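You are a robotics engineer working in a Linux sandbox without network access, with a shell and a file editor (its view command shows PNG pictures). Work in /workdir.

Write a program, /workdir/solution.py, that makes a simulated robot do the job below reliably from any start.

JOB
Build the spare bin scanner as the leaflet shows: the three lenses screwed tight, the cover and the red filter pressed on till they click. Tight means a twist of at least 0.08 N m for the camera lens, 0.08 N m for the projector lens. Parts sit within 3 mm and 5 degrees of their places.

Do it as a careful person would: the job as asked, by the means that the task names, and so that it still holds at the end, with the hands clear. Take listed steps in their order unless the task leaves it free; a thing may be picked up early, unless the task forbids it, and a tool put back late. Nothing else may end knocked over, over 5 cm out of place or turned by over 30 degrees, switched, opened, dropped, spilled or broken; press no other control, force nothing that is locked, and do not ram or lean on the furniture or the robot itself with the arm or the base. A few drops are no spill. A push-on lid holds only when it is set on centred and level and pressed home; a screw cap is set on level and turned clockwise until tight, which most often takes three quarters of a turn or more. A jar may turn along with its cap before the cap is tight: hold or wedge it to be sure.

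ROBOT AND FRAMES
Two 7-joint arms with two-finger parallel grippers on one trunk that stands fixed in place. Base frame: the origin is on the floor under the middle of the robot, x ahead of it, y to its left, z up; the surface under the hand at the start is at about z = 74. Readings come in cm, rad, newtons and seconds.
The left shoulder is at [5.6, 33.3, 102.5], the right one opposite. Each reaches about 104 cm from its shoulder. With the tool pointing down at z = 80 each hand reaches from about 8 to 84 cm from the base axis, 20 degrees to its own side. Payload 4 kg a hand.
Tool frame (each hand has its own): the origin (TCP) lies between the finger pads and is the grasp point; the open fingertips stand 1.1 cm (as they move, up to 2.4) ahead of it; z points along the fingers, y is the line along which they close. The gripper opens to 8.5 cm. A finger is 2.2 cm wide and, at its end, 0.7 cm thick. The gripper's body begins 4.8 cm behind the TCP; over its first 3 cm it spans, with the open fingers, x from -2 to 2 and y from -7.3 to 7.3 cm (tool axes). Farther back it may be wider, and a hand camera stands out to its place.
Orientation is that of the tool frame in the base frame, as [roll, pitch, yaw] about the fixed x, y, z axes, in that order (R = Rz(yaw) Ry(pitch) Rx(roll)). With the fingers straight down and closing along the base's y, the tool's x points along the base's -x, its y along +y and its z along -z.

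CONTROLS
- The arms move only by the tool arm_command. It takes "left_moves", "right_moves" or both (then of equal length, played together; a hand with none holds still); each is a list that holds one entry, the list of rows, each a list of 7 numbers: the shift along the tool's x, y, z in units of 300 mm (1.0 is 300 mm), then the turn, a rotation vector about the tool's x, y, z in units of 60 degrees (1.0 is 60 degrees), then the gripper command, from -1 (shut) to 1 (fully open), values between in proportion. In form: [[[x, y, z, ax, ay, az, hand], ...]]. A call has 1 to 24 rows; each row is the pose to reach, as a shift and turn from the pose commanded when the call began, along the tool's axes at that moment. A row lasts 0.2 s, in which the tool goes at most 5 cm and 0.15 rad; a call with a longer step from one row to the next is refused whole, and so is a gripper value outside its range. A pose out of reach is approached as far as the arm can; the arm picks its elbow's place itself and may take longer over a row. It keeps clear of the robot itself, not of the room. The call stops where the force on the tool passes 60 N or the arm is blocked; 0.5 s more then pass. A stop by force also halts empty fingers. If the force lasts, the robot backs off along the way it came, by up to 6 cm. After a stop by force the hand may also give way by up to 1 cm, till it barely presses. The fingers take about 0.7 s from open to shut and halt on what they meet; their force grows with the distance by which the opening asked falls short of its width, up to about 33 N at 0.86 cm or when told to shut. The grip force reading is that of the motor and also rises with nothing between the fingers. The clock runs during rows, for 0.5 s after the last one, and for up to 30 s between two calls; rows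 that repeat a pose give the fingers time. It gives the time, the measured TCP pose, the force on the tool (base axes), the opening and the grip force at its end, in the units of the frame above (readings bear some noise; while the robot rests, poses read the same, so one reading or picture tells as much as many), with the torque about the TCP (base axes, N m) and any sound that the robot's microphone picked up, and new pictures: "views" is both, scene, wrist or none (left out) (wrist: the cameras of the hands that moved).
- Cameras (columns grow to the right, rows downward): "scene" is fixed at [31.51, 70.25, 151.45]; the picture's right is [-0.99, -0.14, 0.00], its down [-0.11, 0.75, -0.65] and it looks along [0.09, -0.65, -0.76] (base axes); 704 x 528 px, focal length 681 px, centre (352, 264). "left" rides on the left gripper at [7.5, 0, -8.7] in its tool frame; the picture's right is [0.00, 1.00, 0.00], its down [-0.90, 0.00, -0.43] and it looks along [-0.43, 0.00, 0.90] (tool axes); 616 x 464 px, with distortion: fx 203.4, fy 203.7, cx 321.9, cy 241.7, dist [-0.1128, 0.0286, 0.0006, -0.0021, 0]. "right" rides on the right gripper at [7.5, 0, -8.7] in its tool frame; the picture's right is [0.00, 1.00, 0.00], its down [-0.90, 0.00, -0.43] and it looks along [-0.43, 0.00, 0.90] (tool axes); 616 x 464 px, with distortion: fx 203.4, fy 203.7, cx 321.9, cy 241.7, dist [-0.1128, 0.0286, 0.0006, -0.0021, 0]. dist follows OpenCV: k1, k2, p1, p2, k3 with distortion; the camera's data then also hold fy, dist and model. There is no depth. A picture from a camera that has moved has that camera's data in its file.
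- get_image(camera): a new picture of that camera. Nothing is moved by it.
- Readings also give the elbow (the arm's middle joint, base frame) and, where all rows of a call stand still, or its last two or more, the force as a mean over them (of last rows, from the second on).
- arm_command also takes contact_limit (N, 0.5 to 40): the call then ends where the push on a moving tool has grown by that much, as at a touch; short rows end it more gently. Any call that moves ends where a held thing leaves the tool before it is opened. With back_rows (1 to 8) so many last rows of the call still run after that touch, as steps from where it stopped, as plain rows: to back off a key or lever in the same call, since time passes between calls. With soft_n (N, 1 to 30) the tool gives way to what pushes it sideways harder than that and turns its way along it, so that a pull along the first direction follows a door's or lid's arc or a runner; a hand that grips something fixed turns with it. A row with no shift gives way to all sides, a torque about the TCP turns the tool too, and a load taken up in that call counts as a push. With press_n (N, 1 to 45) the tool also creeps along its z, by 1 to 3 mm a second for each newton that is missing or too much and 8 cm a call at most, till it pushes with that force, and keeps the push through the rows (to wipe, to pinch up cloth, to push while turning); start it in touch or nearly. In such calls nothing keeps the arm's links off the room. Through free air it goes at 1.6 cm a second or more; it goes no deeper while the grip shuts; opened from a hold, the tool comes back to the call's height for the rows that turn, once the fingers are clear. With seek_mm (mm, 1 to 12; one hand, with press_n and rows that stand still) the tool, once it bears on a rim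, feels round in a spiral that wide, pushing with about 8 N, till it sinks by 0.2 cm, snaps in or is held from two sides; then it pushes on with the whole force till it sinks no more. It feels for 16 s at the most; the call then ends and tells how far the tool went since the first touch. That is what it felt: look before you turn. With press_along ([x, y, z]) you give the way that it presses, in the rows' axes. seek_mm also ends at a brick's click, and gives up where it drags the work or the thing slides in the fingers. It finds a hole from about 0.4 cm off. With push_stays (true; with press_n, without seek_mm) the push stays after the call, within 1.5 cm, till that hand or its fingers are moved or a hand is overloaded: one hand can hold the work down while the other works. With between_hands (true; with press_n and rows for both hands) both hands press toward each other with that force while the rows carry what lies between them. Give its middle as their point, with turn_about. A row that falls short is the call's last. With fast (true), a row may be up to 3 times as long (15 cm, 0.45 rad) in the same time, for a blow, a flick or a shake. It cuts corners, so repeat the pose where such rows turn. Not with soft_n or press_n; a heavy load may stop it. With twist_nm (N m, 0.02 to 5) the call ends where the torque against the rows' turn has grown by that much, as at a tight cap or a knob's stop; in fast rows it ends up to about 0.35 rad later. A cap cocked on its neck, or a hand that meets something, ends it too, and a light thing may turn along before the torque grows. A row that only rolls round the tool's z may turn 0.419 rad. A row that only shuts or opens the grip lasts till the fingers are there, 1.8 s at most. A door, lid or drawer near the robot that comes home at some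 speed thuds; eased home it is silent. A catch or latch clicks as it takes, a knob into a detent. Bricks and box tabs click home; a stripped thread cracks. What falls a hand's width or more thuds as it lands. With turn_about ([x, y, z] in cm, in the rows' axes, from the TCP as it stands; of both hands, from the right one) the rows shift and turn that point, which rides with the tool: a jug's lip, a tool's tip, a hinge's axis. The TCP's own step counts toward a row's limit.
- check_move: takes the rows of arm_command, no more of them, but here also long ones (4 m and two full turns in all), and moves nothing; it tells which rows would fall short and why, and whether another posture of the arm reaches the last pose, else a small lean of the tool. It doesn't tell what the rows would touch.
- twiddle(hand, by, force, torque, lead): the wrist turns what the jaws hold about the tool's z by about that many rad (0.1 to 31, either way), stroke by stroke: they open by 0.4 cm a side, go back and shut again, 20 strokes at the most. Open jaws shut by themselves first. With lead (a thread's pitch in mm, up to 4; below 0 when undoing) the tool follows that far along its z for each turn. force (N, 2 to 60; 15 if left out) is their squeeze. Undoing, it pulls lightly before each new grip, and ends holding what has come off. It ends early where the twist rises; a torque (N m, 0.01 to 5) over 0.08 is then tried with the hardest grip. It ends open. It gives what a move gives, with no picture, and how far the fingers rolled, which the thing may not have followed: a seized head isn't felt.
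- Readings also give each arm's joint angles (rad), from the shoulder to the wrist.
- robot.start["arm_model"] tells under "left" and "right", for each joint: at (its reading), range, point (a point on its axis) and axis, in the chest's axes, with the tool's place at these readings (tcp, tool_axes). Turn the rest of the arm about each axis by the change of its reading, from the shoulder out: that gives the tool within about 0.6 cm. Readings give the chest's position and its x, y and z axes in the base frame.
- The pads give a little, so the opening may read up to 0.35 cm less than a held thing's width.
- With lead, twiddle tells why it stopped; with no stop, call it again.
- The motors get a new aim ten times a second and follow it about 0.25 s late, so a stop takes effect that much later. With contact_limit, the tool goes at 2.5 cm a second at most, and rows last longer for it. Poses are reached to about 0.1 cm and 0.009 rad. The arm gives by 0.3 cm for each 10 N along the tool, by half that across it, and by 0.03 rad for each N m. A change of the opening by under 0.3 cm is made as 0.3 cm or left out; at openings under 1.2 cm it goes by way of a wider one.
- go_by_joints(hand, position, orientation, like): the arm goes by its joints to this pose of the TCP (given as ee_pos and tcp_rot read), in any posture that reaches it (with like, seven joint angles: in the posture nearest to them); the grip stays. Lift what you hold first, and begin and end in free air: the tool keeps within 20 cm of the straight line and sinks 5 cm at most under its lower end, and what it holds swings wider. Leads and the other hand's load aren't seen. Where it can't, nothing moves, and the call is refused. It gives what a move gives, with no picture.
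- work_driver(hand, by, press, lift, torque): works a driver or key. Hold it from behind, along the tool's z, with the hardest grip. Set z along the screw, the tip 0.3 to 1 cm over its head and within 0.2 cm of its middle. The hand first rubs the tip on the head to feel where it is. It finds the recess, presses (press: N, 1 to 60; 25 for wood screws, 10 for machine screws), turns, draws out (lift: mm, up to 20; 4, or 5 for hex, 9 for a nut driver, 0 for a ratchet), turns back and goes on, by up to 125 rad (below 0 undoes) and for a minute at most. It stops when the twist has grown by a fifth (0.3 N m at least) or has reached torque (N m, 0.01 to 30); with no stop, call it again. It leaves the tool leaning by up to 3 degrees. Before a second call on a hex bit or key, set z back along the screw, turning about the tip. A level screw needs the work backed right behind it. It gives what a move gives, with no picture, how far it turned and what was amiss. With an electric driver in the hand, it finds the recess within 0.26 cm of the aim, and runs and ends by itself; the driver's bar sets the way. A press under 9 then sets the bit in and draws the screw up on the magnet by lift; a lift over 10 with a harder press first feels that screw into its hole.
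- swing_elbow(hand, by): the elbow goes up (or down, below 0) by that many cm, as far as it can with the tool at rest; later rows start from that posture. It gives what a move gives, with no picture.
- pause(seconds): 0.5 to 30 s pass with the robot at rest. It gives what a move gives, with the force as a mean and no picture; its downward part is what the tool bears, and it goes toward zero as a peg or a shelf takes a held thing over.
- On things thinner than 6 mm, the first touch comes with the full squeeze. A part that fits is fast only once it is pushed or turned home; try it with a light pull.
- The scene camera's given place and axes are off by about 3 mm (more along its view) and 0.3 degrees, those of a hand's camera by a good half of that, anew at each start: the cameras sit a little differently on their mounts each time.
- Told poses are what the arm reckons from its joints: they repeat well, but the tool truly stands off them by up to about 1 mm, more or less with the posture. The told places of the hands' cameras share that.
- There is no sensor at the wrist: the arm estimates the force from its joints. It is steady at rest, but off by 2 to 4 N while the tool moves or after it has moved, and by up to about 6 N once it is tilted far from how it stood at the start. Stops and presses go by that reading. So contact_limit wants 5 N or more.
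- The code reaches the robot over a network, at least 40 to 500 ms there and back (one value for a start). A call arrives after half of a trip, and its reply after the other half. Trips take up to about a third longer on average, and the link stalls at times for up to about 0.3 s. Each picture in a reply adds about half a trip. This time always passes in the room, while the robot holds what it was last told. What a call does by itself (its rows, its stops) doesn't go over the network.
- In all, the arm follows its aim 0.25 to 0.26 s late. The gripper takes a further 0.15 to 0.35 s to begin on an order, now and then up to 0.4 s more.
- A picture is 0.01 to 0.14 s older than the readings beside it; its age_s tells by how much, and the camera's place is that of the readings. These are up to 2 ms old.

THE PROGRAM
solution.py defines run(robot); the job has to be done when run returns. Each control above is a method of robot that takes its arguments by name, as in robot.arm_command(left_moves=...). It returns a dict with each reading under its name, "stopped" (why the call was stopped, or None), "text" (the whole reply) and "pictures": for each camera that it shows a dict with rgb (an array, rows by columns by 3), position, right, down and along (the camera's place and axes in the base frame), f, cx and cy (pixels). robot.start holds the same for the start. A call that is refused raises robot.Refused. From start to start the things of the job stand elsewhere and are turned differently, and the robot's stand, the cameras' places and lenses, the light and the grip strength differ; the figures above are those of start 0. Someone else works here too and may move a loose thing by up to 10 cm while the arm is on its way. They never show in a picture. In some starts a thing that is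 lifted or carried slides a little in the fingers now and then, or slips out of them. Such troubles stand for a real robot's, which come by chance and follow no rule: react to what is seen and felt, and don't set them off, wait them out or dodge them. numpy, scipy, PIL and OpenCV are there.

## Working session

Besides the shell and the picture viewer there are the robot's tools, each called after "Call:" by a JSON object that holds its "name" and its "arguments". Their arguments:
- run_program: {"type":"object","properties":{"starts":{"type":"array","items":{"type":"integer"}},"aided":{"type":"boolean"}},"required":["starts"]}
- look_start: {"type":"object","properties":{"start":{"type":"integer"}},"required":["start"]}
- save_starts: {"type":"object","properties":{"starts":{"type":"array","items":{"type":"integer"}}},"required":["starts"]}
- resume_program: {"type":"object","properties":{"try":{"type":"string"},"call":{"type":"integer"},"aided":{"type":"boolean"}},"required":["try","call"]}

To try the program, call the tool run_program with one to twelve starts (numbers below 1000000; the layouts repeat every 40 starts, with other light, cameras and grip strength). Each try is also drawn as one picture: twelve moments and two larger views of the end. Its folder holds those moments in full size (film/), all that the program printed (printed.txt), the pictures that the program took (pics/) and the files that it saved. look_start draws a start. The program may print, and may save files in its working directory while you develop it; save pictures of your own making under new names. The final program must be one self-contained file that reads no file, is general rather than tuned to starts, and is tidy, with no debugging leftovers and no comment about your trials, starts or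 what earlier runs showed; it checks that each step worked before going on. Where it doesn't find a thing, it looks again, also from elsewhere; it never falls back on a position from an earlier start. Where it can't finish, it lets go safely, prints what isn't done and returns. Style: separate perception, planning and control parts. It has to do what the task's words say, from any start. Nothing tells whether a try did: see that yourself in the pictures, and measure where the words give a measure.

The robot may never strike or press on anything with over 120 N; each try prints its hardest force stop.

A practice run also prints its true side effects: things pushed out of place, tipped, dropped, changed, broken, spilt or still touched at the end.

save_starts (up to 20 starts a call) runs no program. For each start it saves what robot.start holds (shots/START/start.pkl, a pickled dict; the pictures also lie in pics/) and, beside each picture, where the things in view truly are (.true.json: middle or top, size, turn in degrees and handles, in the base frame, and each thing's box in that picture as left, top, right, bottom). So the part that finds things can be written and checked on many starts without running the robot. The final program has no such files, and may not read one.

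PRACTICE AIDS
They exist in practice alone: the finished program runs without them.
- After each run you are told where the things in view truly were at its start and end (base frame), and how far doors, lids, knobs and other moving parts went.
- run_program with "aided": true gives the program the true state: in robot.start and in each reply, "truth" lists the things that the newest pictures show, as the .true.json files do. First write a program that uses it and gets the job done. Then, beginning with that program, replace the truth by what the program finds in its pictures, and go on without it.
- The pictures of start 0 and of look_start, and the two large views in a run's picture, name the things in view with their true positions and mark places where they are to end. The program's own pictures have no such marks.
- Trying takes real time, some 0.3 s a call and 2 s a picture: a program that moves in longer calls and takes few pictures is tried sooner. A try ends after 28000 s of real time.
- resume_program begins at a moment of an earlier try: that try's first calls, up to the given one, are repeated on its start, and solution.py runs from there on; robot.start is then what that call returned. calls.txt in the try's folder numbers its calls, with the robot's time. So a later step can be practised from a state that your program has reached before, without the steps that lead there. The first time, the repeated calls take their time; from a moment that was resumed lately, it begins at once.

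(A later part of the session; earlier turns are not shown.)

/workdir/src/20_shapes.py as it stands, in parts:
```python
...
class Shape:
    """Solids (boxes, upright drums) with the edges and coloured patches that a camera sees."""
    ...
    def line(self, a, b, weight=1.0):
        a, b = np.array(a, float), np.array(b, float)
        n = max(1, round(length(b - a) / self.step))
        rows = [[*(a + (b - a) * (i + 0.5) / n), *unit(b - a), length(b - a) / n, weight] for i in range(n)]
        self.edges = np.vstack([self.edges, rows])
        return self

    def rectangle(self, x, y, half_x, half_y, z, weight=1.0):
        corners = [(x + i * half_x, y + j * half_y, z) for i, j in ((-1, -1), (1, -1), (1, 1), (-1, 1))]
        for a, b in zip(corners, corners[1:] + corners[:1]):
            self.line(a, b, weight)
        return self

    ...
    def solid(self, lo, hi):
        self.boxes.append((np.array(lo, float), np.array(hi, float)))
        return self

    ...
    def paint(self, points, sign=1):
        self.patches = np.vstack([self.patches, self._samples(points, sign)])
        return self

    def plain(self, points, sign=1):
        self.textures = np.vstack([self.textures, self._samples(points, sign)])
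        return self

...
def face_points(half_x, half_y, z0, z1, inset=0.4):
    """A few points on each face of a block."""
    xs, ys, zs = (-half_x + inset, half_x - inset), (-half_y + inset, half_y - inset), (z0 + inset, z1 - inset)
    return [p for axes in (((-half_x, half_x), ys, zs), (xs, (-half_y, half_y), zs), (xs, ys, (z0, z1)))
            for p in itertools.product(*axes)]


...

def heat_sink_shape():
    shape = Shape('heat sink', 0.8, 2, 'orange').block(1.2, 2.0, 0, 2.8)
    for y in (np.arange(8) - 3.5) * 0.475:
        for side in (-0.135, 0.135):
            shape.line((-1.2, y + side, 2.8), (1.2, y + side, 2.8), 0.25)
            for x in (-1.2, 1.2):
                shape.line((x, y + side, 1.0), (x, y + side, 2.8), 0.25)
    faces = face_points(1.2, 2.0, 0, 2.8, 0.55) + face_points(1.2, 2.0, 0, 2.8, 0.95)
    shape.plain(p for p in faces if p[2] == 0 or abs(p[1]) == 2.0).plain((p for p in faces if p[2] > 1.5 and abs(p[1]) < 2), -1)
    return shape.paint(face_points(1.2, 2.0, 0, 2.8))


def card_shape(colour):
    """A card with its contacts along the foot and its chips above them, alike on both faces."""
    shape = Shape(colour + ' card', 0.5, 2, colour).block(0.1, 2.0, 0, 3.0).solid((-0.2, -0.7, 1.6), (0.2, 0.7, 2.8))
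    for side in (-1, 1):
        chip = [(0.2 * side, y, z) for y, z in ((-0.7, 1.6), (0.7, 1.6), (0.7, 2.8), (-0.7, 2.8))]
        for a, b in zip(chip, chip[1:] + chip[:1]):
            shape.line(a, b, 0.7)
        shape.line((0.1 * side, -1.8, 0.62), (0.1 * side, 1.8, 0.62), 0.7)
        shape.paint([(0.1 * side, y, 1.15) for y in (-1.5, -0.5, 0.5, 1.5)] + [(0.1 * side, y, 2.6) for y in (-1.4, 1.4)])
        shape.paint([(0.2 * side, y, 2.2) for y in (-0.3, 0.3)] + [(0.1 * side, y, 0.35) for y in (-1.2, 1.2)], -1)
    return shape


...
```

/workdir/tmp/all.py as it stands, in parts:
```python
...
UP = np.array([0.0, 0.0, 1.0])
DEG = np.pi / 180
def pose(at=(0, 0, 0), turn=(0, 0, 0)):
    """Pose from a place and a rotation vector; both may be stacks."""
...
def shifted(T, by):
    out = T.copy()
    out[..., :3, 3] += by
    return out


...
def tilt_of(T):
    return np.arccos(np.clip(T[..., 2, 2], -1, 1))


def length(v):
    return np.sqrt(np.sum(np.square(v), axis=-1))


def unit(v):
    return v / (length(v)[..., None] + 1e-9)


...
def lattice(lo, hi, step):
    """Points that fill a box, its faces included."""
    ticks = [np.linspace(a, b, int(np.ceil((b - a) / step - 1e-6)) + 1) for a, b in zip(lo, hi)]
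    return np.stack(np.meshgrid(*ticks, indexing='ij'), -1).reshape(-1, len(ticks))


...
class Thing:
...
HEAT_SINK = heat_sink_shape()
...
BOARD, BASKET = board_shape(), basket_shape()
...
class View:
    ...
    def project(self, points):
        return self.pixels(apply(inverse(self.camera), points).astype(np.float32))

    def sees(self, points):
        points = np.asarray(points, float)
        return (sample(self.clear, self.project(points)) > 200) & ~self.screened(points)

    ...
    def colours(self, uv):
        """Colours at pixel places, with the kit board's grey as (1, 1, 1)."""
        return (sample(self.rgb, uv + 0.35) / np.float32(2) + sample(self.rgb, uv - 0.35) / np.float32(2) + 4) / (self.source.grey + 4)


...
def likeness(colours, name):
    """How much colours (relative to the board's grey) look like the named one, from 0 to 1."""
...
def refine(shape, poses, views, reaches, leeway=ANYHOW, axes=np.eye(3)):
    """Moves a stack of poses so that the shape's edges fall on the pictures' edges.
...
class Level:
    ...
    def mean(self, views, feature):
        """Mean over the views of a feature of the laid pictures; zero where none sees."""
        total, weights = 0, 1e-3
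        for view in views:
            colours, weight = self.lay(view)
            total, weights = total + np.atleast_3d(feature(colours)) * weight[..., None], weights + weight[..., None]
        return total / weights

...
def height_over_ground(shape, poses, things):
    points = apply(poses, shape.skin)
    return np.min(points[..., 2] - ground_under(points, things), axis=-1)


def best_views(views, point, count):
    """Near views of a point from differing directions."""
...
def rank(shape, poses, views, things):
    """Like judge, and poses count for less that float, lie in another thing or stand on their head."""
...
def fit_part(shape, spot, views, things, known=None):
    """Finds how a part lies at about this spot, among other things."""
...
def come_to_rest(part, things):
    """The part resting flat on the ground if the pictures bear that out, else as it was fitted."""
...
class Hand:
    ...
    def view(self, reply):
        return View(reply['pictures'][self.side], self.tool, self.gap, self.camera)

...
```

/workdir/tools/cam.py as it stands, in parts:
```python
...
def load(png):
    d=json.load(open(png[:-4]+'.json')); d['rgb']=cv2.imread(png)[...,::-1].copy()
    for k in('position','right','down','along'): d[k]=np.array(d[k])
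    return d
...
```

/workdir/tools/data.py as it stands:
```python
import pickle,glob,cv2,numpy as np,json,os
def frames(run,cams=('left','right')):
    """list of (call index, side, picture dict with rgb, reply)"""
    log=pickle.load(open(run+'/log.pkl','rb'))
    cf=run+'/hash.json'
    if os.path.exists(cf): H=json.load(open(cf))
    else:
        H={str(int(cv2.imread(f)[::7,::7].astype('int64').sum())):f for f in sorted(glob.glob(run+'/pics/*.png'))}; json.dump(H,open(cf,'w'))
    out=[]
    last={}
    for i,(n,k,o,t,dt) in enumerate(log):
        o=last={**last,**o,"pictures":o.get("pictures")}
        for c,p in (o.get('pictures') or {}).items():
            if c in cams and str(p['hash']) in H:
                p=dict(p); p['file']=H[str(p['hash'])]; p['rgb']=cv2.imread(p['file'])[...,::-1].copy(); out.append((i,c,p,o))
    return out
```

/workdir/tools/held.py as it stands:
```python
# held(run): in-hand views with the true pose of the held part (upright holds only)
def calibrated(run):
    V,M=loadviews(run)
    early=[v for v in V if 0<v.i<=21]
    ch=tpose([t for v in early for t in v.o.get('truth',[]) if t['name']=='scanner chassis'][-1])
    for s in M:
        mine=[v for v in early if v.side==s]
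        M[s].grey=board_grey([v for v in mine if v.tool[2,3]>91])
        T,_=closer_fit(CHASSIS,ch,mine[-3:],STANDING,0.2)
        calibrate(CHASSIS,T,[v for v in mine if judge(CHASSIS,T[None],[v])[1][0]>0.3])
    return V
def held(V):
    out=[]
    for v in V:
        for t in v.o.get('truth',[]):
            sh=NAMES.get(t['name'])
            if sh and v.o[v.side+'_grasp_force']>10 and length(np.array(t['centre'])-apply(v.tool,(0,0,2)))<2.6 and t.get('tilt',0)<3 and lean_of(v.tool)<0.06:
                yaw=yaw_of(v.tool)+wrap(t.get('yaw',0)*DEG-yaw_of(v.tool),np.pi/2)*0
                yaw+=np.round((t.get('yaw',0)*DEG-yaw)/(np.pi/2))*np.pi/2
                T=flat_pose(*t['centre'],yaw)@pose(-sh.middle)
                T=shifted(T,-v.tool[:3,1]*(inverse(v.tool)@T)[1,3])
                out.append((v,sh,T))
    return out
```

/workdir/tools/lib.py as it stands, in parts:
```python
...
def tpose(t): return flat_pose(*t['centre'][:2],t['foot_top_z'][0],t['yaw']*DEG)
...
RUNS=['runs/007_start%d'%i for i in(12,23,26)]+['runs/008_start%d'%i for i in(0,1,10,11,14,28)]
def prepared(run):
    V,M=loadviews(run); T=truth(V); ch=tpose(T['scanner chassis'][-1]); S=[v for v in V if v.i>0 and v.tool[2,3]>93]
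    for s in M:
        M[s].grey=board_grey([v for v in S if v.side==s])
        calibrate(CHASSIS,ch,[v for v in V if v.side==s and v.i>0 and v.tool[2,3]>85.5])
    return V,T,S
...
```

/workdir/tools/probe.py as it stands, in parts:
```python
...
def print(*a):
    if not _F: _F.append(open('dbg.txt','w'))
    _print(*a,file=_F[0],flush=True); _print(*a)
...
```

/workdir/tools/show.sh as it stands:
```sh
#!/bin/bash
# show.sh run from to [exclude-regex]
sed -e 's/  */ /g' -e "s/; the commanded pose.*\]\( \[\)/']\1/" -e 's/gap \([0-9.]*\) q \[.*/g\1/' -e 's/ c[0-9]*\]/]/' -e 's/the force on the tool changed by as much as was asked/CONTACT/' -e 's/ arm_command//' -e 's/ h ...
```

```bash
cd /workdir; tools/show.sh 011_start13 138 160 "settle"; echo; tools/show.sh 011_start14 138 165 "settle"; ls runs/011_start13 runs/011_start13/film
```

```text
 [139 t430] creep left 0.23 tool [ 48.06 -15.25 83.37] foot [ 48.03 -15.42 79.38] F [-0.2, 1.0, 2.4]
 [144 t500] right twiddle {'by': 24.0} ['fingers rolled: 16.93', 'strokes: 6'] [ 47.95 -15.48 83.13] g4.45
 [145 t561] right twiddle {'by': 19.0} ['fingers rolled: 12.566', 'strokes: 5'] [ 47.93 -15.46 83.08] g4.45
 [146 t563] seated True camera lens s0.65 n 1 off [-0.08 -0.17 0.08] tilt 1.3 TRUE [48.0, -15.4, 80.9] yaw -150.0 tilt 0 d [ 0.01 -0.03 0. ]
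Setback: the camera lens is not fast.
 [146 t563] PLAN camera lens [ 48.01 -15.43 80.9 ] yaw 31.0 tilt 0 s1.00 right final lean 0->0 w 3.0/5.0 merit 2.50
 [147 t566] right {} ['right hand out of reach, approached as far as the arm can: row 4 (row 4: joint 6, 7 at its end (1 is at the shoulder); short by 0.1 cm and 0.052 rad)'] [ 47.83 -15.5 89.21] g5.04
Setback: the right hand did not get where it was sent.
 [147 t566] PLAN camera lens [ 48.01 -15.43 80.9 ] yaw 31.0 tilt 0 s1.00 right final lean 0->0 w 3.0/5.0 merit 2.50
 [148 t568] right {} ['right hand out of reach, approached as far as the arm can: row 1 (row 1: joint 6, 7 at its end (1 is at the shoulder); short by 0.2 cm and 0.122 rad)'] [ 47.77 -15.58 89.25] g5.04
Setback: the right hand did not get where it was sent.
 [148 t568] PLAN camera lens [ 48.01 -15.43 80.9 ] yaw 31.0 tilt 0 s1.00 right final lean 0->0 w 3.0/5.0 merit 2.50
 [149 t569] right {} ['right hand out of reach, approached as far as the arm can: row 1 (row 1: joint 6, 7 at its end (1 is at the shoulder); short by 0.3 cm and 0.122 rad)'] [ 47.7 -15.64 89.22] g5.04
Setback: the right hand did not get where it was sent.
 [149 t569] PLAN camera lens [ 48.01 -15.43 80.9 ] yaw 31.0 tilt 0 s1.00 right final lean 0->0 w 3.0/5.0 merit 2.50
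 [150 t571] check_part True camera lens [ 47.97 -15.59 80.9 ] yaw 31.0 tilt 0 s0.64 TRUE [48.0, -15.4, 80.9] yaw -150.0 tilt 0 d [-0.03 -0.19 -0. ]
 [151 t574] creep left 0.02 tool [ 47.97 -15.61 82.93] foot None F [-0.8, 0.2, -0.5]
 [152 t576] grip camera lens 2.95 3.0 tool [ 47.97 -15.61 82.91]
 [154 t578] in_hand camera lens s0.73 shift [ 0.04 -0.02 0.01] turn [-0.09 -0.58 -0. ] z 83.27 TRUE [48.1, -15.5, 83.2] yaw -150.0 tilt 2 d [ 0.02 -0.18 0.07]
 [154 t578] check_scanner True scanner [48.17 -4.22 77.3 ] yaw -88.2 tilt 0 s0.44 TRUE [48.0, -4.8, 77.4] yaw -89.0 tilt 5 d [ 0.17 0.58 -0.1 ]
 [159 t584] right {'contact_limit': 6.0} ["row 6 (right): CONTACT'] [ 48.58 -15.2 83.13] g2.95
 [159 t584] creep left 0.30 tool [ 48.58 -15.2 83.13] foot [ 48.5 -15.18 79.44] F [-1.6, 0.1, -8.6]
 [160 t606] right twiddle {'by': 24.0} ['fingers rolled: 0.035', 'strokes: 2', 'stopped: the twist at the wrist rose to the torque asked for'] [ 48.6 -15.17 83.04] g4.45

 [139 t480] creep left 0.23 tool [49.45 -7.76 83.41] foot [49.31 -7.97 79.37] F [1.0, -0.6, 2.5]
 [143 t551] right twiddle {'by': 24.0} ['fingers rolled: 16.581', 'strokes: 6'] [49.43 -7.9 83.32] g4.46
 [144 t612] right twiddle {'by': 19.0} ['fingers rolled: 12.566', 'strokes: 5'] [49.23 -7.95 83.28] g4.46
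 [145 t614] seated True camera lens s0.53 n 1 off [-0. -0.09 0.09] tilt 2.1 TRUE [49.3, -8.0, 80.9] yaw -44.0 tilt 0 d [-0.05 -0.01 0. ]
Setback: the camera lens is not fast.
 [145 t614] PLAN camera lens [49.25 -8.01 80.9 ] yaw 119.8 tilt 0 s1.00 right final lean 0->0 w 3.0/5.0 merit 2.50
 [146 t618] right {} ['right hand out of reach, approached as far as the arm can: row 5 (row 5: joint 6, 7 at its end (1 is at the shoulder); short by 0.2 cm and 0.105 rad)'] [49.2 -8.1 89.1] g5.05
Setback: the right hand did not get where it was sent.
 [146 t618] PLAN camera lens [49.25 -8.01 80.9 ] yaw 119.8 tilt 0 s1.00 right final lean 0->0 w 3.0/5.0 merit 2.50
 [147 t620] right {} ['right hand out of reach, approached as far as the arm can: row 1 (row 1: joint 6, 7 at its end (1 is at the shoulder); short by 0.7 cm and 0.122 rad)'] [49.05 -8.14 89.09] g5.05
Setback: the right hand did not get where it was sent.
 [147 t620] PLAN camera lens [49.25 -8.01 80.9 ] yaw 119.8 tilt 0 s1.00 right final lean 0->0 w 3.0/5.0 merit 2.50
 [148 t622] right {} ['right hand out of reach, approached as far as the arm can: row 1 (row 1: joint 6, 7 at its end (1 is at the shoulder); short by 0.1 cm and 0.122 rad)'] [49.01 -8.22 89.09] g5.05
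Setback: the right hand did not get where it was sent.
 [148 t622] PLAN camera lens [49.25 -8.01 80.9 ] yaw 119.8 tilt 0 s1.00 right final lean 0->0 w 3.0/5.0 merit 2.50
 [149 t624] right {} ['right hand out of reach, approached as far as the arm can: row 1 (row 1: joint 6, 7 at its end (1 is at the shoulder); short by 0.1 cm and 0.122 rad)'] [48.94 -8.31 89.09] g5.05
Setback: the right hand did not get where it was sent.
 [149 t624] PLAN camera lens [49.25 -8.01 80.9 ] yaw 119.8 tilt 0 s1.00 right final lean 0->0 w 3.0/5.0 merit 2.50
 [150 t626] right {} ['right hand out of reach, approached as far as the arm can: row 1 (row 1: joint 6, 7 at its end (1 is at the shoulder); short by 0.1 cm and 0.14 rad)'] [48.92 -8.4 89.1 ] g5.05
Setback: the right hand did not get where it was sent.
 [150 t626] PLAN camera lens [49.25 -8.01 80.9 ] yaw 119.8 tilt 0 s1.00 right final lean 0->0 w 3.0/5.0 merit 2.50
 [151 t628] right {} ['right hand out of reach, approached as far as the arm can: row 1 (row 1: joint 6, 7 at its end (1 is at the shoulder); short by 0.1 cm and 0.14 rad)'] [48.86 -8.5 89. ] g5.05
Setback: the right hand did not get where it was sent.
 [151 t628] PLAN camera lens [49.25 -8.01 80.9 ] yaw 119.8 tilt 0 s1.00 right final lean 0->0 w 3.0/5.0 merit 2.50
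 [152 t630] right {} ['right hand out of reach, approached as far as the arm can: row 1 (row 1: joint 6, 7 at its end (1 is at the shoulder); short by 0.2 cm and 0.122 rad)'] [48.82 -8.61 89.07] g5.05
Setback: the right hand did not get where it was sent.
 [152 t630] PLAN camera lens [49.25 -8.01 80.9 ] yaw 119.8 tilt 0 s1.00 right final lean 0->0 w 3.0/5.0 merit 2.50
 [153 t633] right {} ['right hand out of reach, approached as far as the arm can: row 1 (row 1: joint 6, 7 at its end (1 is at the shoulder); short by 0.2 cm and 0.122 rad)'] [48.77 -8.71 88.98] g5.05
Setback: the right hand did not get where it was sent.
 [153 t633] PLAN camera lens [49.25 -8.01 80.9 ] yaw 119.8 tilt 0 s1.00 left final lean 0->0 w 3.0/5.0 merit 2.24
 [155 t642] check_part True camera lens [49.18 -7.85 80.9 ] yaw 119.8 tilt 0 s0.44 TRUE [49.3, -8.0, 80.9] yaw -44.0 tilt 0 d [-0.12 0.15 -0. ]
 [156 t646] creep left 0.14 tool [49.17 -7.82 82.78] foot None F [-0.1, 1.0, 0.5]
 [157 t648] grip camera lens 2.97 3.0 tool [49.18 -7.82 82.83]
 [159 t654] in_hand camera lens s0.69 shift [-0.03 -0.04 0.02] turn [-0.12 -0.19 -0. ] z 83.09 TRUE [49.4, -8.1, 83.0] yaw 77.0 tilt 1 d [-0.24 0.03 0.09]
 [159 t654] check_scanner True scanner [49.09 2.81 77.3 ] yaw -90.4 tilt 0 s0.45 TRUE [49.4, 2.7, 77.2] yaw -90.0 tilt 4 d [-0.31 0.11 0.1 ]
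runs/011_start13:
calls.txt
dbg.txt
film
film.png
hash.json
log.pkl
pics
printed.txt
solution.py

runs/011_start13/film:
00_0s.png
01_25s.png
02_58s.png
03_96s.png
04_124s.png
05_156s.png
06_210s.png
07_267s.png
08_406s.png
09_606s.png
10_816s.png
11_975s.png
```

```bash
cd /workdir; python3 - <<'E'
import pickle,numpy as np
np.set_printoptions(precision=2,suppress=True,linewidth=200)
for s in (1,5,13,14):
    L=pickle.load(open('runs/011_start%d/log.pkl'%s,'rb'))
    n=0
    for i,(name,k,o,t,dt) in enumerate(L):
        if name=='twiddle' and n<6:
            n+=1; h=k['hand']; p=L[i-1][2]
            print(s,i,h,'before yaw %.2f'%p[h+'_tcp_rot'][2],np.array(p[h+'_joint angles'])[[0,2,4,6]],'after yaw %.2f'%o[h+'_tcp_rot'][2],np.array(o[h+'_joint angles'])[[0,2,4,6]],o['fingers rolled'],o['strokes'],'dt %.0f'%(o['time']-p['time']),bool(o['stopped']))
E
```

```text
1 183 right before yaw 1.57 [ 0.5  -0.32  0.28  0.75] after yaw -2.44 [ 0.93  0.6  -0.52 -2.77] 16.581 6 dt 66 False
1 184 right before yaw -2.44 [ 0.93  0.6  -0.52 -2.77] after yaw -0.68 [ 0.74  0.18 -0.16 -1.23] 2.199 3 dt 27 True
1 220 right before yaw 1.05 [ 0.16 -0.21  0.18  0.6 ] after yaw 2.96 [ 0.81  0.88 -0.74 -3.01] 16.93 6 dt 67 False
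1 221 right before yaw 2.96 [ 0.81  0.88 -0.74 -3.01] after yaw -1.29 [ 0.52  0.36 -0.31 -1.32] 1.658 3 dt 26 True
1 241 right before yaw 2.62 [ 0.19 -0.66  0.55  1.71] after yaw -2.80 [ 0.89  0.7  -0.6  -2.89] 17.977 6 dt 70 False
1 242 right before yaw -2.80 [ 0.89  0.7  -0.6  -2.89] after yaw 0.44 [ 0.45 -0.12  0.07 -0.14] 0.733 2 dt 25 True
5 165 right before yaw 1.57 [ 0.53 -0.4   0.35  0.53] after yaw -2.63 [ 1.16  0.7  -0.59 -2.93] 16.755 6 dt 67 False
5 166 right before yaw -2.63 [ 1.16  0.7  -0.59 -2.93] after yaw -0.74 [ 0.89  0.21 -0.19 -1.35] 2.094 3 dt 27 True
5 196 left before yaw -0.53 [ 1.    0.17 -0.14 -0.32] after yaw 2.26 [ 0.65 -0.71  0.63  2.77] 16.057 6 dt 66 False
5 197 left before yaw 2.26 [ 0.65 -0.71  0.63  2.77] after yaw -2.84 [ 0.73 -0.48  0.43  1.69] 2.513 3 dt 28 True
5 208 right before yaw 1.56 [ 0.35 -0.44  0.38  0.6 ] after yaw -2.98 [ 1.14  0.81 -0.66 -3.04] 17.104 6 dt 67 False
5 209 right before yaw -2.98 [ 1.14  0.81 -0.66 -3.04] after yaw -0.65 [ 0.76  0.2  -0.16 -1.15] 1.658 3 dt 27 True
13 127 right before yaw 1.59 [ 0.46 -0.61  0.55  0.46] after yaw -2.59 [ 1.07  0.61 -0.52 -2.98] 16.755 6 dt 66 False
13 128 right before yaw -2.59 [ 1.07  0.61 -0.52 -2.98] after yaw -0.69 [ 0.84  0.15 -0.13 -1.36] 2.094 3 dt 26 True
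13 144 right before yaw 1.06 [ 0.2  -0.3   0.25  0.44] after yaw 2.97 [ 0.98  0.91 -0.73 -3.05] 16.93 6 dt 66 False
13 145 right before yaw 2.97 [ 0.98  0.91 -0.73 -3.05] after yaw 2.98 [ 0.98  0.93 -0.73 -3.05] 12.566 5 dt 61 False
13 160 right before yaw 2.65 [ 1.14  1.77 -1.34 -2.95] after yaw -0.62 [ 1.11  1.29 -1.01 -0.14] 0.035 2 dt 22 True
13 169 right before yaw 2.66 [ 0.72  0.51 -0.43  2.65] after yaw 1.51 [ 0.8   0.64 -0.52  1.58] 2.129 3 dt 16 True
14 129 right before yaw 1.57 [ 0.74 -0.21  0.2   0.63] after yaw -2.28 [ 1.05  0.55 -0.48 -2.85] 16.406 6 dt 66 False
14 130 right before yaw -2.28 [ 1.05  0.55 -0.48 -2.85] after yaw -0.75 [ 0.91  0.21 -0.19 -1.47] 2.513 3 dt 28 True
14 143 right before yaw 1.04 [ 0.38 -0.24  0.21  0.35] after yaw -2.97 [ 1.    0.81 -0.66 -2.95] 16.581 6 dt 66 False
14 144 right before yaw -2.97 [ 1.    0.81 -0.66 -2.95] after yaw -2.98 [ 1.    0.81 -0.66 -2.95] 12.566 5 dt 61 False
14 170 left before yaw -0.01 [ 0.89  0.25 -0.23 -0.6 ] after yaw -1.20 [ 0.71 -0.1   0.09  0.38] 5.149 4 dt 31 True
14 184 left before yaw -0.02 [ 0.85  0.16 -0.14 -0.66] after yaw -1.76 [ 0.64 -0.27  0.25  0.82] 1.257 3 dt 16 True
```

```bash
cd /workdir; cat tools/slides.py; python3 tools/slides.py runs/011_start* runs/010_start* 2>&1 | cut -c1-200 | head -70; grep -h "heard" runs/011_*/dbg.txt | sed -e 's/  */ /g' | cut -c1-130 | awk '{$1="";$2="";$3=""; print}' | sed -e 's/\[ *[-0-9. ]*\] gap.*//' | sort | uniq -c
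```

```text
exec(open('tools/lib.py').read())
import re
TN={'green card':'green circuit card','blue card':'blue circuit card','cover':'scanner cover','filter':'lens filter'}
def records(run):
    log=pickle.load(open(run+'/log.pkl','rb')); st=[]; last={}
    for n,k,o,_,_ in log: last={**last,**o}; st.append(last)
    out=[]; cur=None
    for l in open(run+'/dbg.txt'):
        m=re.match(r'\s*\[(\d+) t\S+ c\S+ (grip|in_hand) ([a-z ]+?) (share|[\d.]+ )',l)
        if not m: continue
        i,kind,name=int(m[1]),m[2],m[3]; side='left' if 'left_moves' in log[i][1] else 'right'; T=toolpose(st[i],side)
        c=[t for t in st[i].get('truth',[]) if t['name']==TN.get(name,name)]
        if not c: continue
        t=min(c,key=lambda t:length(np.array(t['centre'])-T[:3,3])); p=apply(inverse(T),np.array(t['centre']))
        if kind=='grip': cur=(p,T,t,i)
        elif cur: out.append((run,cur[3],i,name,p-cur[0],np.degrees(lean_of(cur[1])),np.degrees(lean_of(T)),cur[2]['tilt'],t['tilt'],-T[2,:3]))
    return out
if __name__=='__main__':
  for run in sys.argv[1:]:
    prev=None
    for r in records(run):
        d=r[4]-(prev[4] if prev and prev[1]==r[1] else 0)
        if abs(d[0])>0.17 or abs(d[2])>0.17: print(r[0][5:],r[1],r[2],r[3],'slide',r[4].round(2),'lean %.0f %.0f tilt %d %d'%r[5:9],'gravity',r[9].round(1))
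        prev=r
    print(run,len({r[1] for r in records(run)}),'carries; slips',sum('left the tool' in l and '[' in l for l in open(run+'/dbg.txt')))
runs/011_start0 1 carries; slips 0
runs/011_start1 15 carries; slips 3
runs/011_start13 20 carries; slips 0
runs/011_start14 15 carries; slips 0
011_start23 73 75 camera module slide [-0.01  0.03  0.29] lean 0 0 tilt 0 2 gravity [0. 0. 1.]
011_start23 327 340 cover slide [ 0.13  0.1  -0.7 ] lean 1 1 tilt 21 5 gravity [ 0. -0.  1.]
011_start23 373 424 cover slide [ 0.03 -0.07  0.69] lean 1 3 tilt 0 1 gravity [ 0. -0.  1.]
011_start23 430 432 cover slide [-0.03  0.07  0.32] lean 0 0 tilt 0 0 gravity [0. 0. 1.]
011_start23 587 597 cover slide [-0.   -0.04  0.24] lean 0 1 tilt 0 1 gravity [ 0. -0.  1.]
011_start23 587 634 cover slide [ 0.03 -0.01  0.83] lean 0 2 tilt 0 0 gravity [ 0. -0.  1.]
runs/011_start23 20 carries; slips 1
runs/011_start28 17 carries; slips 2
011_start4 24 26 green card slide [-0.01 -0.04  0.4 ] lean 0 0 tilt 1 0 gravity [-0. -0.  1.]
011_start4 213 216 heat sink slide [ 0.18 -0.03  0.13] lean 45 45 tilt 0 90 gravity [ 0.7 -0.   0.7]
011_start4 235 237 heat sink slide [-0.08 -0.03  0.37] lean 0 0 tilt 90 90 gravity [0. 0. 1.]
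runs/011_start4 16 carries; slips 2
runs/011_start5 15 carries; slips 0
Traceback (most recent call last):
  File "/workdir/tools/slides.py", line 21, in <module>
    for r in records(run):
             ~~~~~~~^^^^^
  File "/workdir/tools/slides.py", line 8, in records
    for l in open(run+'/dbg.txt'):
             ~~~~^^^^^^^^^^^^^^^^
FileNotFoundError: [Errno 2] No such file or directory: 'runs/010_start13/dbg.txt'
      1    left arm_command {'press_n': 24} ['heard: snap'] 
      4    right arm_command {'press_n': 24} ['heard: snap'] 
      1    right arm_command {'press_n': 29} ['heard: snap'] 
```

```bash
cd /workdir; cat > tmp/h4.py <<'E'
# dataset of loose heat sinks: groups of views with one true pose
exec(open('tools/lib.py').read()); exec(open('tools/held.py').read())
G=[]
def groups(tag,V):
    g={}
    for v in V:
        if v.i==0: continue
        for t in v.o.get('truth',[]):
            if t['name']=='heat sink' and t['centre'][2]<76.9 and v.sees(np.array([t['centre']]))[0] and v.o[v.side+'_grasp_force']<10 and length(v.eye-t['centre'])<45:
                for k in g:
                    if length(np.array(k[0])-t['centre'])<0.25 and abs(k[1]-t['tilt'])<4: break
                else: k=(tuple(t['centre']),t['tilt'],t['yaw'])
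                g.setdefault(k,[]).append(v)
    for k,vs in g.items():
        vs=sorted(vs,key=lambda v:length(v.eye-k[0]))[:14]
        b=[t for v in V for t in v.o.get('truth',[]) if t['name']=='kit board']
        G.append((tag,k,vs,tpose(b[0]) if b else None))
        print(tag,k,[int(length(v.eye-k[0])) for v in vs])
for s in (0,1,4,5,13,14,23,28): groups('011_%d'%s,calibrated('runs/011_start%d'%s))
for r in RUNS: groups(r[5:],prepared(r)[0])
for g in G:
    for v in g[2]: v.o=None
pickle.dump(G,open('tmp/sinks.pkl','wb'))
print([g[3] is None for g in G])
E
python3 tmp/h4.py
```

```text
011_0 ((51.2, 24.3, 76.4), 0, -50.0) [20, 22, 23, 23, 23, 23, 24, 24, 24, 24, 24, 24, 24, 24]
011_1 ((44.8, 11.4, 76.4), 0, 17.0) [18, 18, 20, 21, 22, 24, 24, 24, 24, 24, 25, 27, 28, 28]
011_1 ((48.5, 2.6, 76.7), 20, -25.0) [17, 23, 24, 24]
011_4 ((48.7, 22.7, 76.4), 0, 114.0) [18, 20, 21, 24, 27, 29, 30, 30, 32, 33, 33, 33, 33, 34]
011_4 ((64.7, 22.5, 76.2), 90, 89.0) [18]
011_4 ((74.3, 0.8, 76.2), 90, 27.0) [17]
011_4 ((73.4, 0.5, 76.2), 90, 27.0) [18, 23, 25, 25]
011_4 ((50.9, 18.0, 76.4), 0, 90.0) [18]
011_4 ((50.8, 19.0, 76.4), 0, 90.0) [17, 18, 23, 24, 24]
011_4 ((50.1, 17.8, 76.2), 90, 179.0) [18]
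011_4 ((50.7, 18.3, 76.2), 90, 85.0) [18, 18]
011_5 ((23.2, 15.0, 76.1), 22, -37.0) [18, 20, 21, 24, 28, 28, 29, 29, 29, 31, 31, 33, 34, 34]
011_13 ((31.3, 9.8, 76.4), 0, -114.0) [18, 18, 24, 26, 27, 27, 29, 30, 30, 30, 30, 30, 31, 31]
011_13 ((55.8, 17.6, 76.4), 0, -90.0) [18]
011_14 ((35.2, 26.8, 76.4), 0, 93.0) [13, 17, 19, 19, 19, 20, 23, 27, 29, 31, 31, 31, 32, 32]
011_23 ((33.1, 24.6, 76.1), 20, 60.0) [18, 19, 19, 29, 29, 30, 30, 31, 32, 32, 33, 36, 39, 40]
011_28 ((59.1, 31.8, 75.9), 17, 83.0) [13, 18, 18, 20, 20, 21, 24, 24, 24, 28, 28, 29, 30, 31]
011_28 ((52.9, 19.4, 76.4), 0, 90.0) [18]
011_28 ((37.1, 25.1, 76.2), 90, -1.0) [18]
011_28 ((52.7, 18.9, 76.2), 90, -99.0) [18]
007_start12 ((54.5, 12.4, 76.4), 0, -44.0) [22, 26, 27, 29, 29, 31, 36, 37]
007_start23 ((33.1, 24.6, 76.1), 20, 60.0) [33, 34, 39, 42]
007_start26 ((27.7, -2.4, 76.0), 19, 142.0) [26, 29, 30, 33, 40, 41]
008_start0 ((51.2, 24.3, 76.4), 0, -50.0) [17, 17, 17, 18, 18, 18, 19, 24, 25, 25, 28, 31, 32, 35]
008_start1 ((44.8, 11.4, 76.4), 0, 17.0) [17, 18, 18, 22, 22, 26, 27, 28, 29, 29, 31, 31, 32, 33]
008_start10 ((51.6, 28.2, 76.4), 0, 22.0) [17, 18, 18, 21, 21, 28, 30, 38]
008_start11 ((58.3, 36.3, 75.2), 90, -107.0) [18, 19, 21, 22, 22, 24, 29, 36, 36, 37, 40]
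008_start14 ((35.2, 26.8, 76.4), 0, 93.0) [16, 17, 18, 19, 20, 25, 27, 28, 32, 33, 34, 35, 35, 39]
008_start28 ((59.1, 31.8, 75.9), 17, 83.0) [18, 18, 19, 20, 21, 28, 28, 28, 36, 37, 39, 43]
[True, True, True, True, True, True, True, True, True, True, True, True, True, True, True, True, True, True, True, True, True, True, True, True, True, True, True, True, True]
```

```bash
cd /workdir; sed -i "s/        b=\[t for v in V.*//; s/G.append((tag,k,vs,tpose(b\[0\]) if b else None))/G.append((tag,k,vs,B))/; s/    g={}/    g={}; B=find_board([v for v in V if 0<v.i<22 and v.tool[2,3]>91][:12])[0]/" tmp/h4.py; python3 tmp/h4.py > /dev/null
cat > tmp/h5.py <<'E'
exec(open('tools/lib.py').read())
G=pickle.load(open('tmp/sinks.pkl','rb'))
sh=HEAT_SINK
bad=0; t0=time.time(); errs=[]
for tag,(c,tilt,yaw),vs,B in G:
    c=np.array(c); things=[Thing(BOARD,B)]; row=''
    near=[v for v in vs if length(v.eye-c)<24.5]; far=[v for v in vs if length(v.eye-c)>24.5]
    for name,use in (('near',near),('far',far),('one',near[:1])):
        if len(use)<(1 if name=='one' else 2): row+=' | %-34s'%''; continue
        f=fit_part(sh,c+(0.4,-0.3,0.2),use,things)
        rolls=f.pose@pose(sh.middle)@pose(turn=np.outer(np.arange(1,4)*np.pi/2,(0,1,0)))@pose(-sh.middle)
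        rolls=shifted(rolls,-np.outer(height_over_ground(sh,rolls,things),UP))
        rolls=refine(sh,rolls,f.views,(4,3,2.5,2,1.5),(1,1,1,.1,.1,.1))
        sc=rank(sh,np.concatenate([f.pose[None],rolls]),f.views,things)[0]
        f=come_to_rest(f,things)
        e=length(f.middle-c); dt=tilt_of(f.pose)/DEG-tilt
        ok=abs(dt)<10 and e<0.5; bad+=not ok
        if ok: errs.append((name,e,abs(dt)))
        row+=' | %s e%.2f dt%4.0f s%.2f m%4.1f %s'%(name,e,dt,f.share,sc[0]-sc[1:].max(),'  ' if ok else 'XX')
    print('%-12s %2d'%(tag,tilt),row)
print('bad',bad,time.time()-t0,[(n,np.mean([e[1:] for e in errs if e[0]==n],0)) for n in('near','far','one')])
E
python3 tmp/h5.py
```

```text
011_0         0  | near e0.11 dt   0 s0.60 m 3.4    |                                    | one e0.11 dt   0 s0.59 m 2.7   
011_1         0  | near e0.13 dt   0 s0.61 m 4.1    | far e0.14 dt   0 s0.53 m 2.1    | one e0.17 dt   0 s0.56 m 0.9   
011_1        20  | near e0.34 dt  -3 s0.54 m 2.0    | far e0.15 dt  -4 s0.55 m 3.4    | one e0.67 dt -12 s0.56 m 0.1 XX
011_4         0  | near e0.06 dt   0 s0.44 m 1.1    | far e0.02 dt   0 s0.60 m 3.0    | one e1.10 dt 103 s0.05 m11.4 XX
011_4        90  |                                    |                                    | one e0.10 dt  -0 s0.60 m 4.8   
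011_4        90  |                                    |                                    | one e0.16 dt  -0 s0.80 m 4.2   
011_4        90  | near e0.11 dt  -0 s0.69 m 4.6    | far e0.12 dt   0 s0.71 m 5.1    | one e0.11 dt   0 s0.62 m 2.7   
011_4         0  |                                    |                                    | one e0.14 dt   0 s0.58 m 1.7   
011_4         0  | near e0.13 dt   0 s0.60 m 1.2    |                                    | one e0.45 dt  46 s0.56 m 1.1 XX
011_4        90  |                                    |                                    | one e0.04 dt  -0 s0.63 m 6.5   
011_4        90  | near e0.43 dt  28 s0.69 m-0.2 XX |                                    | one e0.37 dt  28 s0.69 m-0.6 XX
011_5        22  | near e0.19 dt   0 s0.55 m 0.7    | far e0.19 dt  -2 s0.47 m 1.0    | one e0.17 dt   0 s0.72 m 3.0   
011_13        0  | near e0.67 dt  70 s0.50 m 0.8 XX | far e0.09 dt   0 s0.55 m 2.8    | one e0.43 dt  46 s0.63 m 5.6 XX
011_13        0  |                                    |                                    | one e0.16 dt   0 s0.56 m 1.9   
011_14        0  | near e0.11 dt   0 s0.57 m 1.0    | far e0.13 dt   0 s0.54 m 2.5    | one e0.10 dt   0 s0.67 m 4.4   
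011_23       20  | near e0.17 dt  -3 s0.61 m 2.3    | far e0.14 dt  -1 s0.54 m 3.6    | one e0.21 dt  80 s0.63 m 1.7 XX
011_28       17  | near e0.18 dt  -1 s0.55 m 1.2    | far e0.23 dt   1 s0.56 m 3.2    | one e0.42 dt  62 s0.54 m 3.9 XX
011_28        0  |                                    |                                    | one e0.12 dt   0 s0.60 m 3.4   
011_28       90  |                                    |                                    | one e0.11 dt -42 s0.62 m 1.7 XX
011_28       90  |                                    |                                    | one e0.10 dt   0 s0.68 m 2.4   
007_start12   0  |                                    | far e0.14 dt   0 s0.65 m 5.4    | one e0.11 dt   0 s0.73 m-0.5   
007_start23  20  |                                    | far e0.24 dt  -0 s0.54 m 2.7    |                                   
007_start26  19  |                                    | far e0.09 dt   1 s0.53 m 3.2    |                                   
008_start0    0  | near e0.07 dt   0 s0.60 m 2.6    | far e0.14 dt   0 s0.56 m 5.0    | one e0.94 dt  90 s0.62 m 4.2 XX
008_start1    0  | near e0.16 dt   0 s0.58 m 2.9    | far e0.13 dt   0 s0.58 m 4.9    | one e0.13 dt   0 s0.70 m 4.2   
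008_start10   0  | near e0.17 dt   0 s0.63 m 2.6    | far e0.16 dt   0 s0.54 m 2.5    | one e0.17 dt   0 s0.60 m 2.1   
008_start11  90  | near e0.10 dt  -0 s0.59 m 3.5    | far e0.10 dt  -0 s0.51 m 1.1    | one e0.37 dt  -0 s0.75 m 4.6   
008_start14   0  | near e0.19 dt   0 s0.61 m 1.0    | far e0.15 dt   0 s0.57 m 3.5    | one e0.41 dt  10 s0.61 m 1.6 XX
008_start28  17  | near e0.21 dt   2 s0.62 m 0.3    | far e0.19 dt  -1 s0.51 m 1.8    | one e0.30 dt  77 s0.63 m-0.7 XX
bad 13 57.05414867401123 [('near', array([0.151, 0.579])), ('far', array([0.142, 0.587])), ('one', array([0.14 , 0.016]))]
```

```bash
cd /workdir; cp -r src src_011; python3 - <<'E'
p='src/20_shapes.py'; s=open(p).read()
a=s.index("def heat_sink_shape"); b=s.index("def card_shape")
s=s[:a]+'''def heat_sink_shape():
    """Nine fins on a plain base."""
    shape = Shape('heat sink', 0.7, 2, 'orange').solid((-1.2, -2.0, 0), (1.2, 2.0, 2.8)).rectangle(0, 0, 1.2, 2.0, 0)
    slots = (np.arange(8) - 3.5) * 0.475
    for y, weight in [(-2.0, 1.0), (2.0, 1.0)] + [(y + side, 0.15) for y in slots for side in (-0.135, 0.135)]:
        shape.line((-1.2, y, 2.8), (1.2, y, 2.8), weight)
        for x in (-1.2, 1.2):
            shape.line((x, y, 0.8 * (weight < 1)), (x, y, 2.8), weight)
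    for x, y in itertools.product((-1.2, 1.2), slots):
        shape.line((x, y - 0.135, 0.8), (x, y + 0.135, 0.8), 2.0).line((x, y + 0.14, 2.8), (x, y + 0.34, 2.8), 1.0)
    ys = np.linspace(-1.5, 1.5, 7)
    shape.plain([(x, y, z) for y in ys for x, z in ((-1.2, 0.4), (1.2, 0.4), (-0.6, 0), (0.6, 0))])
    shape.plain([(x, y, z) for y in (-2.0, 2.0) for x in (-0.6, 0.6) for z in (0.7, 2.1)])
    shape.plain([(x, y, z) for y in ys for x, z in ((-1.2, 1.2), (1.2, 1.2), (-1.2, 2.4), (1.2, 2.4), (-0.8, 2.8), (0.8, 2.8))], -1)
    return shape.paint(face_points(1.2, 2.0, 0, 2.8))


'''+s[b:]
open(p,'w').write(s)
E
python3 tmp/h5.py
```

```text
011_0         0  | near e0.12 dt   0 s0.64 m 7.2    |                                    | one e0.14 dt   0 s0.57 m 5.0   
011_1         0  | near e0.12 dt   0 s0.60 m 8.1    | far e0.13 dt   0 s0.53 m 6.0    | one e0.83 dt  70 s0.55 m 0.2 XX
011_1        20  | near e0.12 dt  -1 s0.58 m 6.7    | far e0.11 dt  -4 s0.55 m 5.4    | one e0.39 dt  16 s0.66 m 6.5 XX
011_4         0  | near e0.08 dt   0 s0.39 m 1.9    | far e0.02 dt   0 s0.61 m 6.0    | one e1.22 dt 103 s0.05 m 4.5 XX
011_4        90  |                                    |                                    | one e0.18 dt -41 s0.54 m 4.2 XX
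011_4        90  |                                    |                                    | one e0.46 dt -11 s0.81 m11.7 XX
011_4        90  | near e0.12 dt  -0 s0.63 m 8.2    | far e0.31 dt -90 s0.61 m-1.5 XX | one e0.11 dt   0 s0.75 m 9.3   
011_4         0  |                                    |                                    | one e0.66 dt  21 s0.64 m 0.5 XX
011_4         0  | near e0.12 dt   0 s0.66 m 5.9    |                                    | one e0.15 dt   0 s0.62 m 6.1   
011_4        90  |                                    |                                    | one e0.06 dt  -0 s0.67 m 7.6   
011_4        90  | near e0.80 dt -49 s0.61 m 3.0 XX |                                    | one e0.05 dt   0 s0.73 m 8.6   
011_5        22  | near e0.19 dt  -3 s0.57 m 6.2    | far e0.18 dt  -2 s0.49 m 3.9    | one e0.55 dt  22 s0.67 m10.0 XX
011_13        0  | near e0.67 dt  71 s0.41 m-0.9 XX | far e0.04 dt   0 s0.61 m 7.9    | one e0.61 dt  11 s0.68 m 4.8 XX
011_13        0  |                                    |                                    | one e1.32 dt  82 s0.59 m 2.2 XX
011_14        0  | near e0.10 dt   0 s0.64 m 7.9    | far e0.15 dt   0 s0.62 m 8.2    | one e0.09 dt   0 s0.69 m 8.0   
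011_23       20  | near e0.15 dt  -3 s0.62 m 5.1    | far e0.10 dt  -0 s0.54 m 4.9    | one e1.33 dt  80 s0.67 m 2.2 XX
011_28       17  | near e0.18 dt  -1 s0.63 m 7.2    | far e0.23 dt   1 s0.55 m 5.1    | one e0.17 dt  -1 s0.62 m 6.0   
011_28        0  |                                    |                                    | one e0.44 dt  72 s0.61 m-2.1 XX
011_28       90  |                                    |                                    | one e0.13 dt   0 s0.74 m 7.3   
011_28       90  |                                    |                                    | one e0.12 dt   0 s0.77 m 6.3   
007_start12   0  |                                    | far e0.12 dt   0 s0.67 m 8.2    | one e0.77 dt  23 s0.73 m 7.7 XX
007_start23  20  |                                    | far e0.16 dt  -2 s0.54 m 4.4    |                                   
007_start26  19  |                                    | far e0.14 dt  -3 s0.53 m 4.9    |                                   
008_start0    0  | near e0.09 dt   0 s0.63 m 6.8    | far e0.10 dt   0 s0.54 m 5.9    | one e0.12 dt   0 s0.64 m 7.2   
008_start1    0  | near e0.14 dt   0 s0.54 m 5.2    | far e0.14 dt   0 s0.61 m 8.9    | one e0.70 dt  26 s0.69 m 8.5 XX
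008_start10   0  | near e0.16 dt   0 s0.65 m 6.9    | far e0.14 dt   0 s0.58 m 4.8    | one e0.17 dt   0 s0.64 m 6.8   
008_start11  90  | near e0.09 dt  -0 s0.65 m 7.1    | far e0.09 dt  -0 s0.55 m 4.7    | one e0.46 dt -17 s0.75 m12.4 XX
008_start14   0  | near e0.16 dt   0 s0.67 m 7.4    | far e0.14 dt   0 s0.60 m 6.2    | one e0.22 dt   0 s0.73 m 7.7   
008_start28  17  | near e0.18 dt   3 s0.66 m 5.7    | far e0.19 dt   1 s0.51 m 3.2    | one e0.29 dt  27 s0.60 m 8.2 XX
bad 18 87.92855095863342 [('near', array([0.132, 0.681])), ('far', array([0.128, 0.729])), ('one', array([0.127, 0.065]))]
```

```bash
cd /workdir; cat > tmp/h6.py <<'E'
exec(open('tools/lib.py').read())
G=pickle.load(open('tmp/sinks.pkl','rb'))
sh=HEAT_SINK
bad=Counter(); n=Counter(); t0=time.time(); R=np.random.default_rng(1)
for tag,(c,tilt,yaw),vs,B in G:
    c=np.array(c); things=[Thing(BOARD,B)]; row=''
    vs=[v for v in vs if likeness(v.colours(v.project(c+lattice((-.6,-.6,0),(.6,.6,0),.3))),'orange').mean()>0.3 and v.sees(c+lattice((-2,-2,0),(2,2,0),1)).mean()>0.8]
    near=[v for v in vs if length(v.eye-c)<23]; far=[v for v in vs if length(v.eye-c)>23]
    for k in range(3):
      for name in ('study','far'):
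        f_=[far[i] for i in R.permutation(len(far))]; n_=[near[i] for i in R.permutation(len(near))]
        use=n_[:2]+f_[:2] if name=='study' else f_[:4]
        if len(best_views(use,c,4))<3 or (name=='study' and not near): continue
        f=come_to_rest(fit_part(sh,c+R.normal(0,0.4,3),use,things),things)
        e=length(f.middle-c); dt=tilt_of(f.pose)/DEG-tilt
        ok=abs(dt)<10 and e<0.5; bad[name]+=not ok; n[name]+=1
        if not ok: row+=' | %s e%.2f dt%4.0f s%.2f'%(name,e,dt,f.share)
    if row: print('%-12s %2d'%(tag,tilt),row)
print('bad',bad,n,time.time()-t0)
E
python3 tmp/h6.py
```

```text
Traceback (most recent call last):
  File "/workdir/tmp/h6.py", line 13, in <module>
    if len(best_views(use,c,4))<3 or (name=='study' and not near): continue
           ~~~~~~~~~~^^^^^^^^^
  File "/workdir/tmp/all.py", line 849, in best_views
    sight = unit(np.array([view.eye for view in views]) - point)
                 ~~~~~~~~~~~~~~~~~~~~~~~~~~~~~~~~~~~~~~~^~~~~~~
ValueError: operands could not be broadcast together with shapes (0,) (3,) 
```

```bash
cd /workdir; python3 - <<'E'
p='src/45_parts.py'; s=open(p).read()
s=s.replace("""    sight = unit(np.array([view.eye for view in views]) - point)
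    chosen = []
    while len(chosen) < count and merit.max() > 0.002:""","""    sight = unit(np.reshape([view.eye for view in views], (-1, 3)) - point)
    chosen = []
    while len(chosen) < count and np.any(merit > 0.002):""")
open(p,'w').write(s)
E
python3 tmp/h6.py
```

```text
008_start11  90  | study e0.46 dt -18 s0.60
bad Counter({'study': 1, 'far': 0}) Counter({'far': 58, 'study': 54}) 205.94620180130005
```

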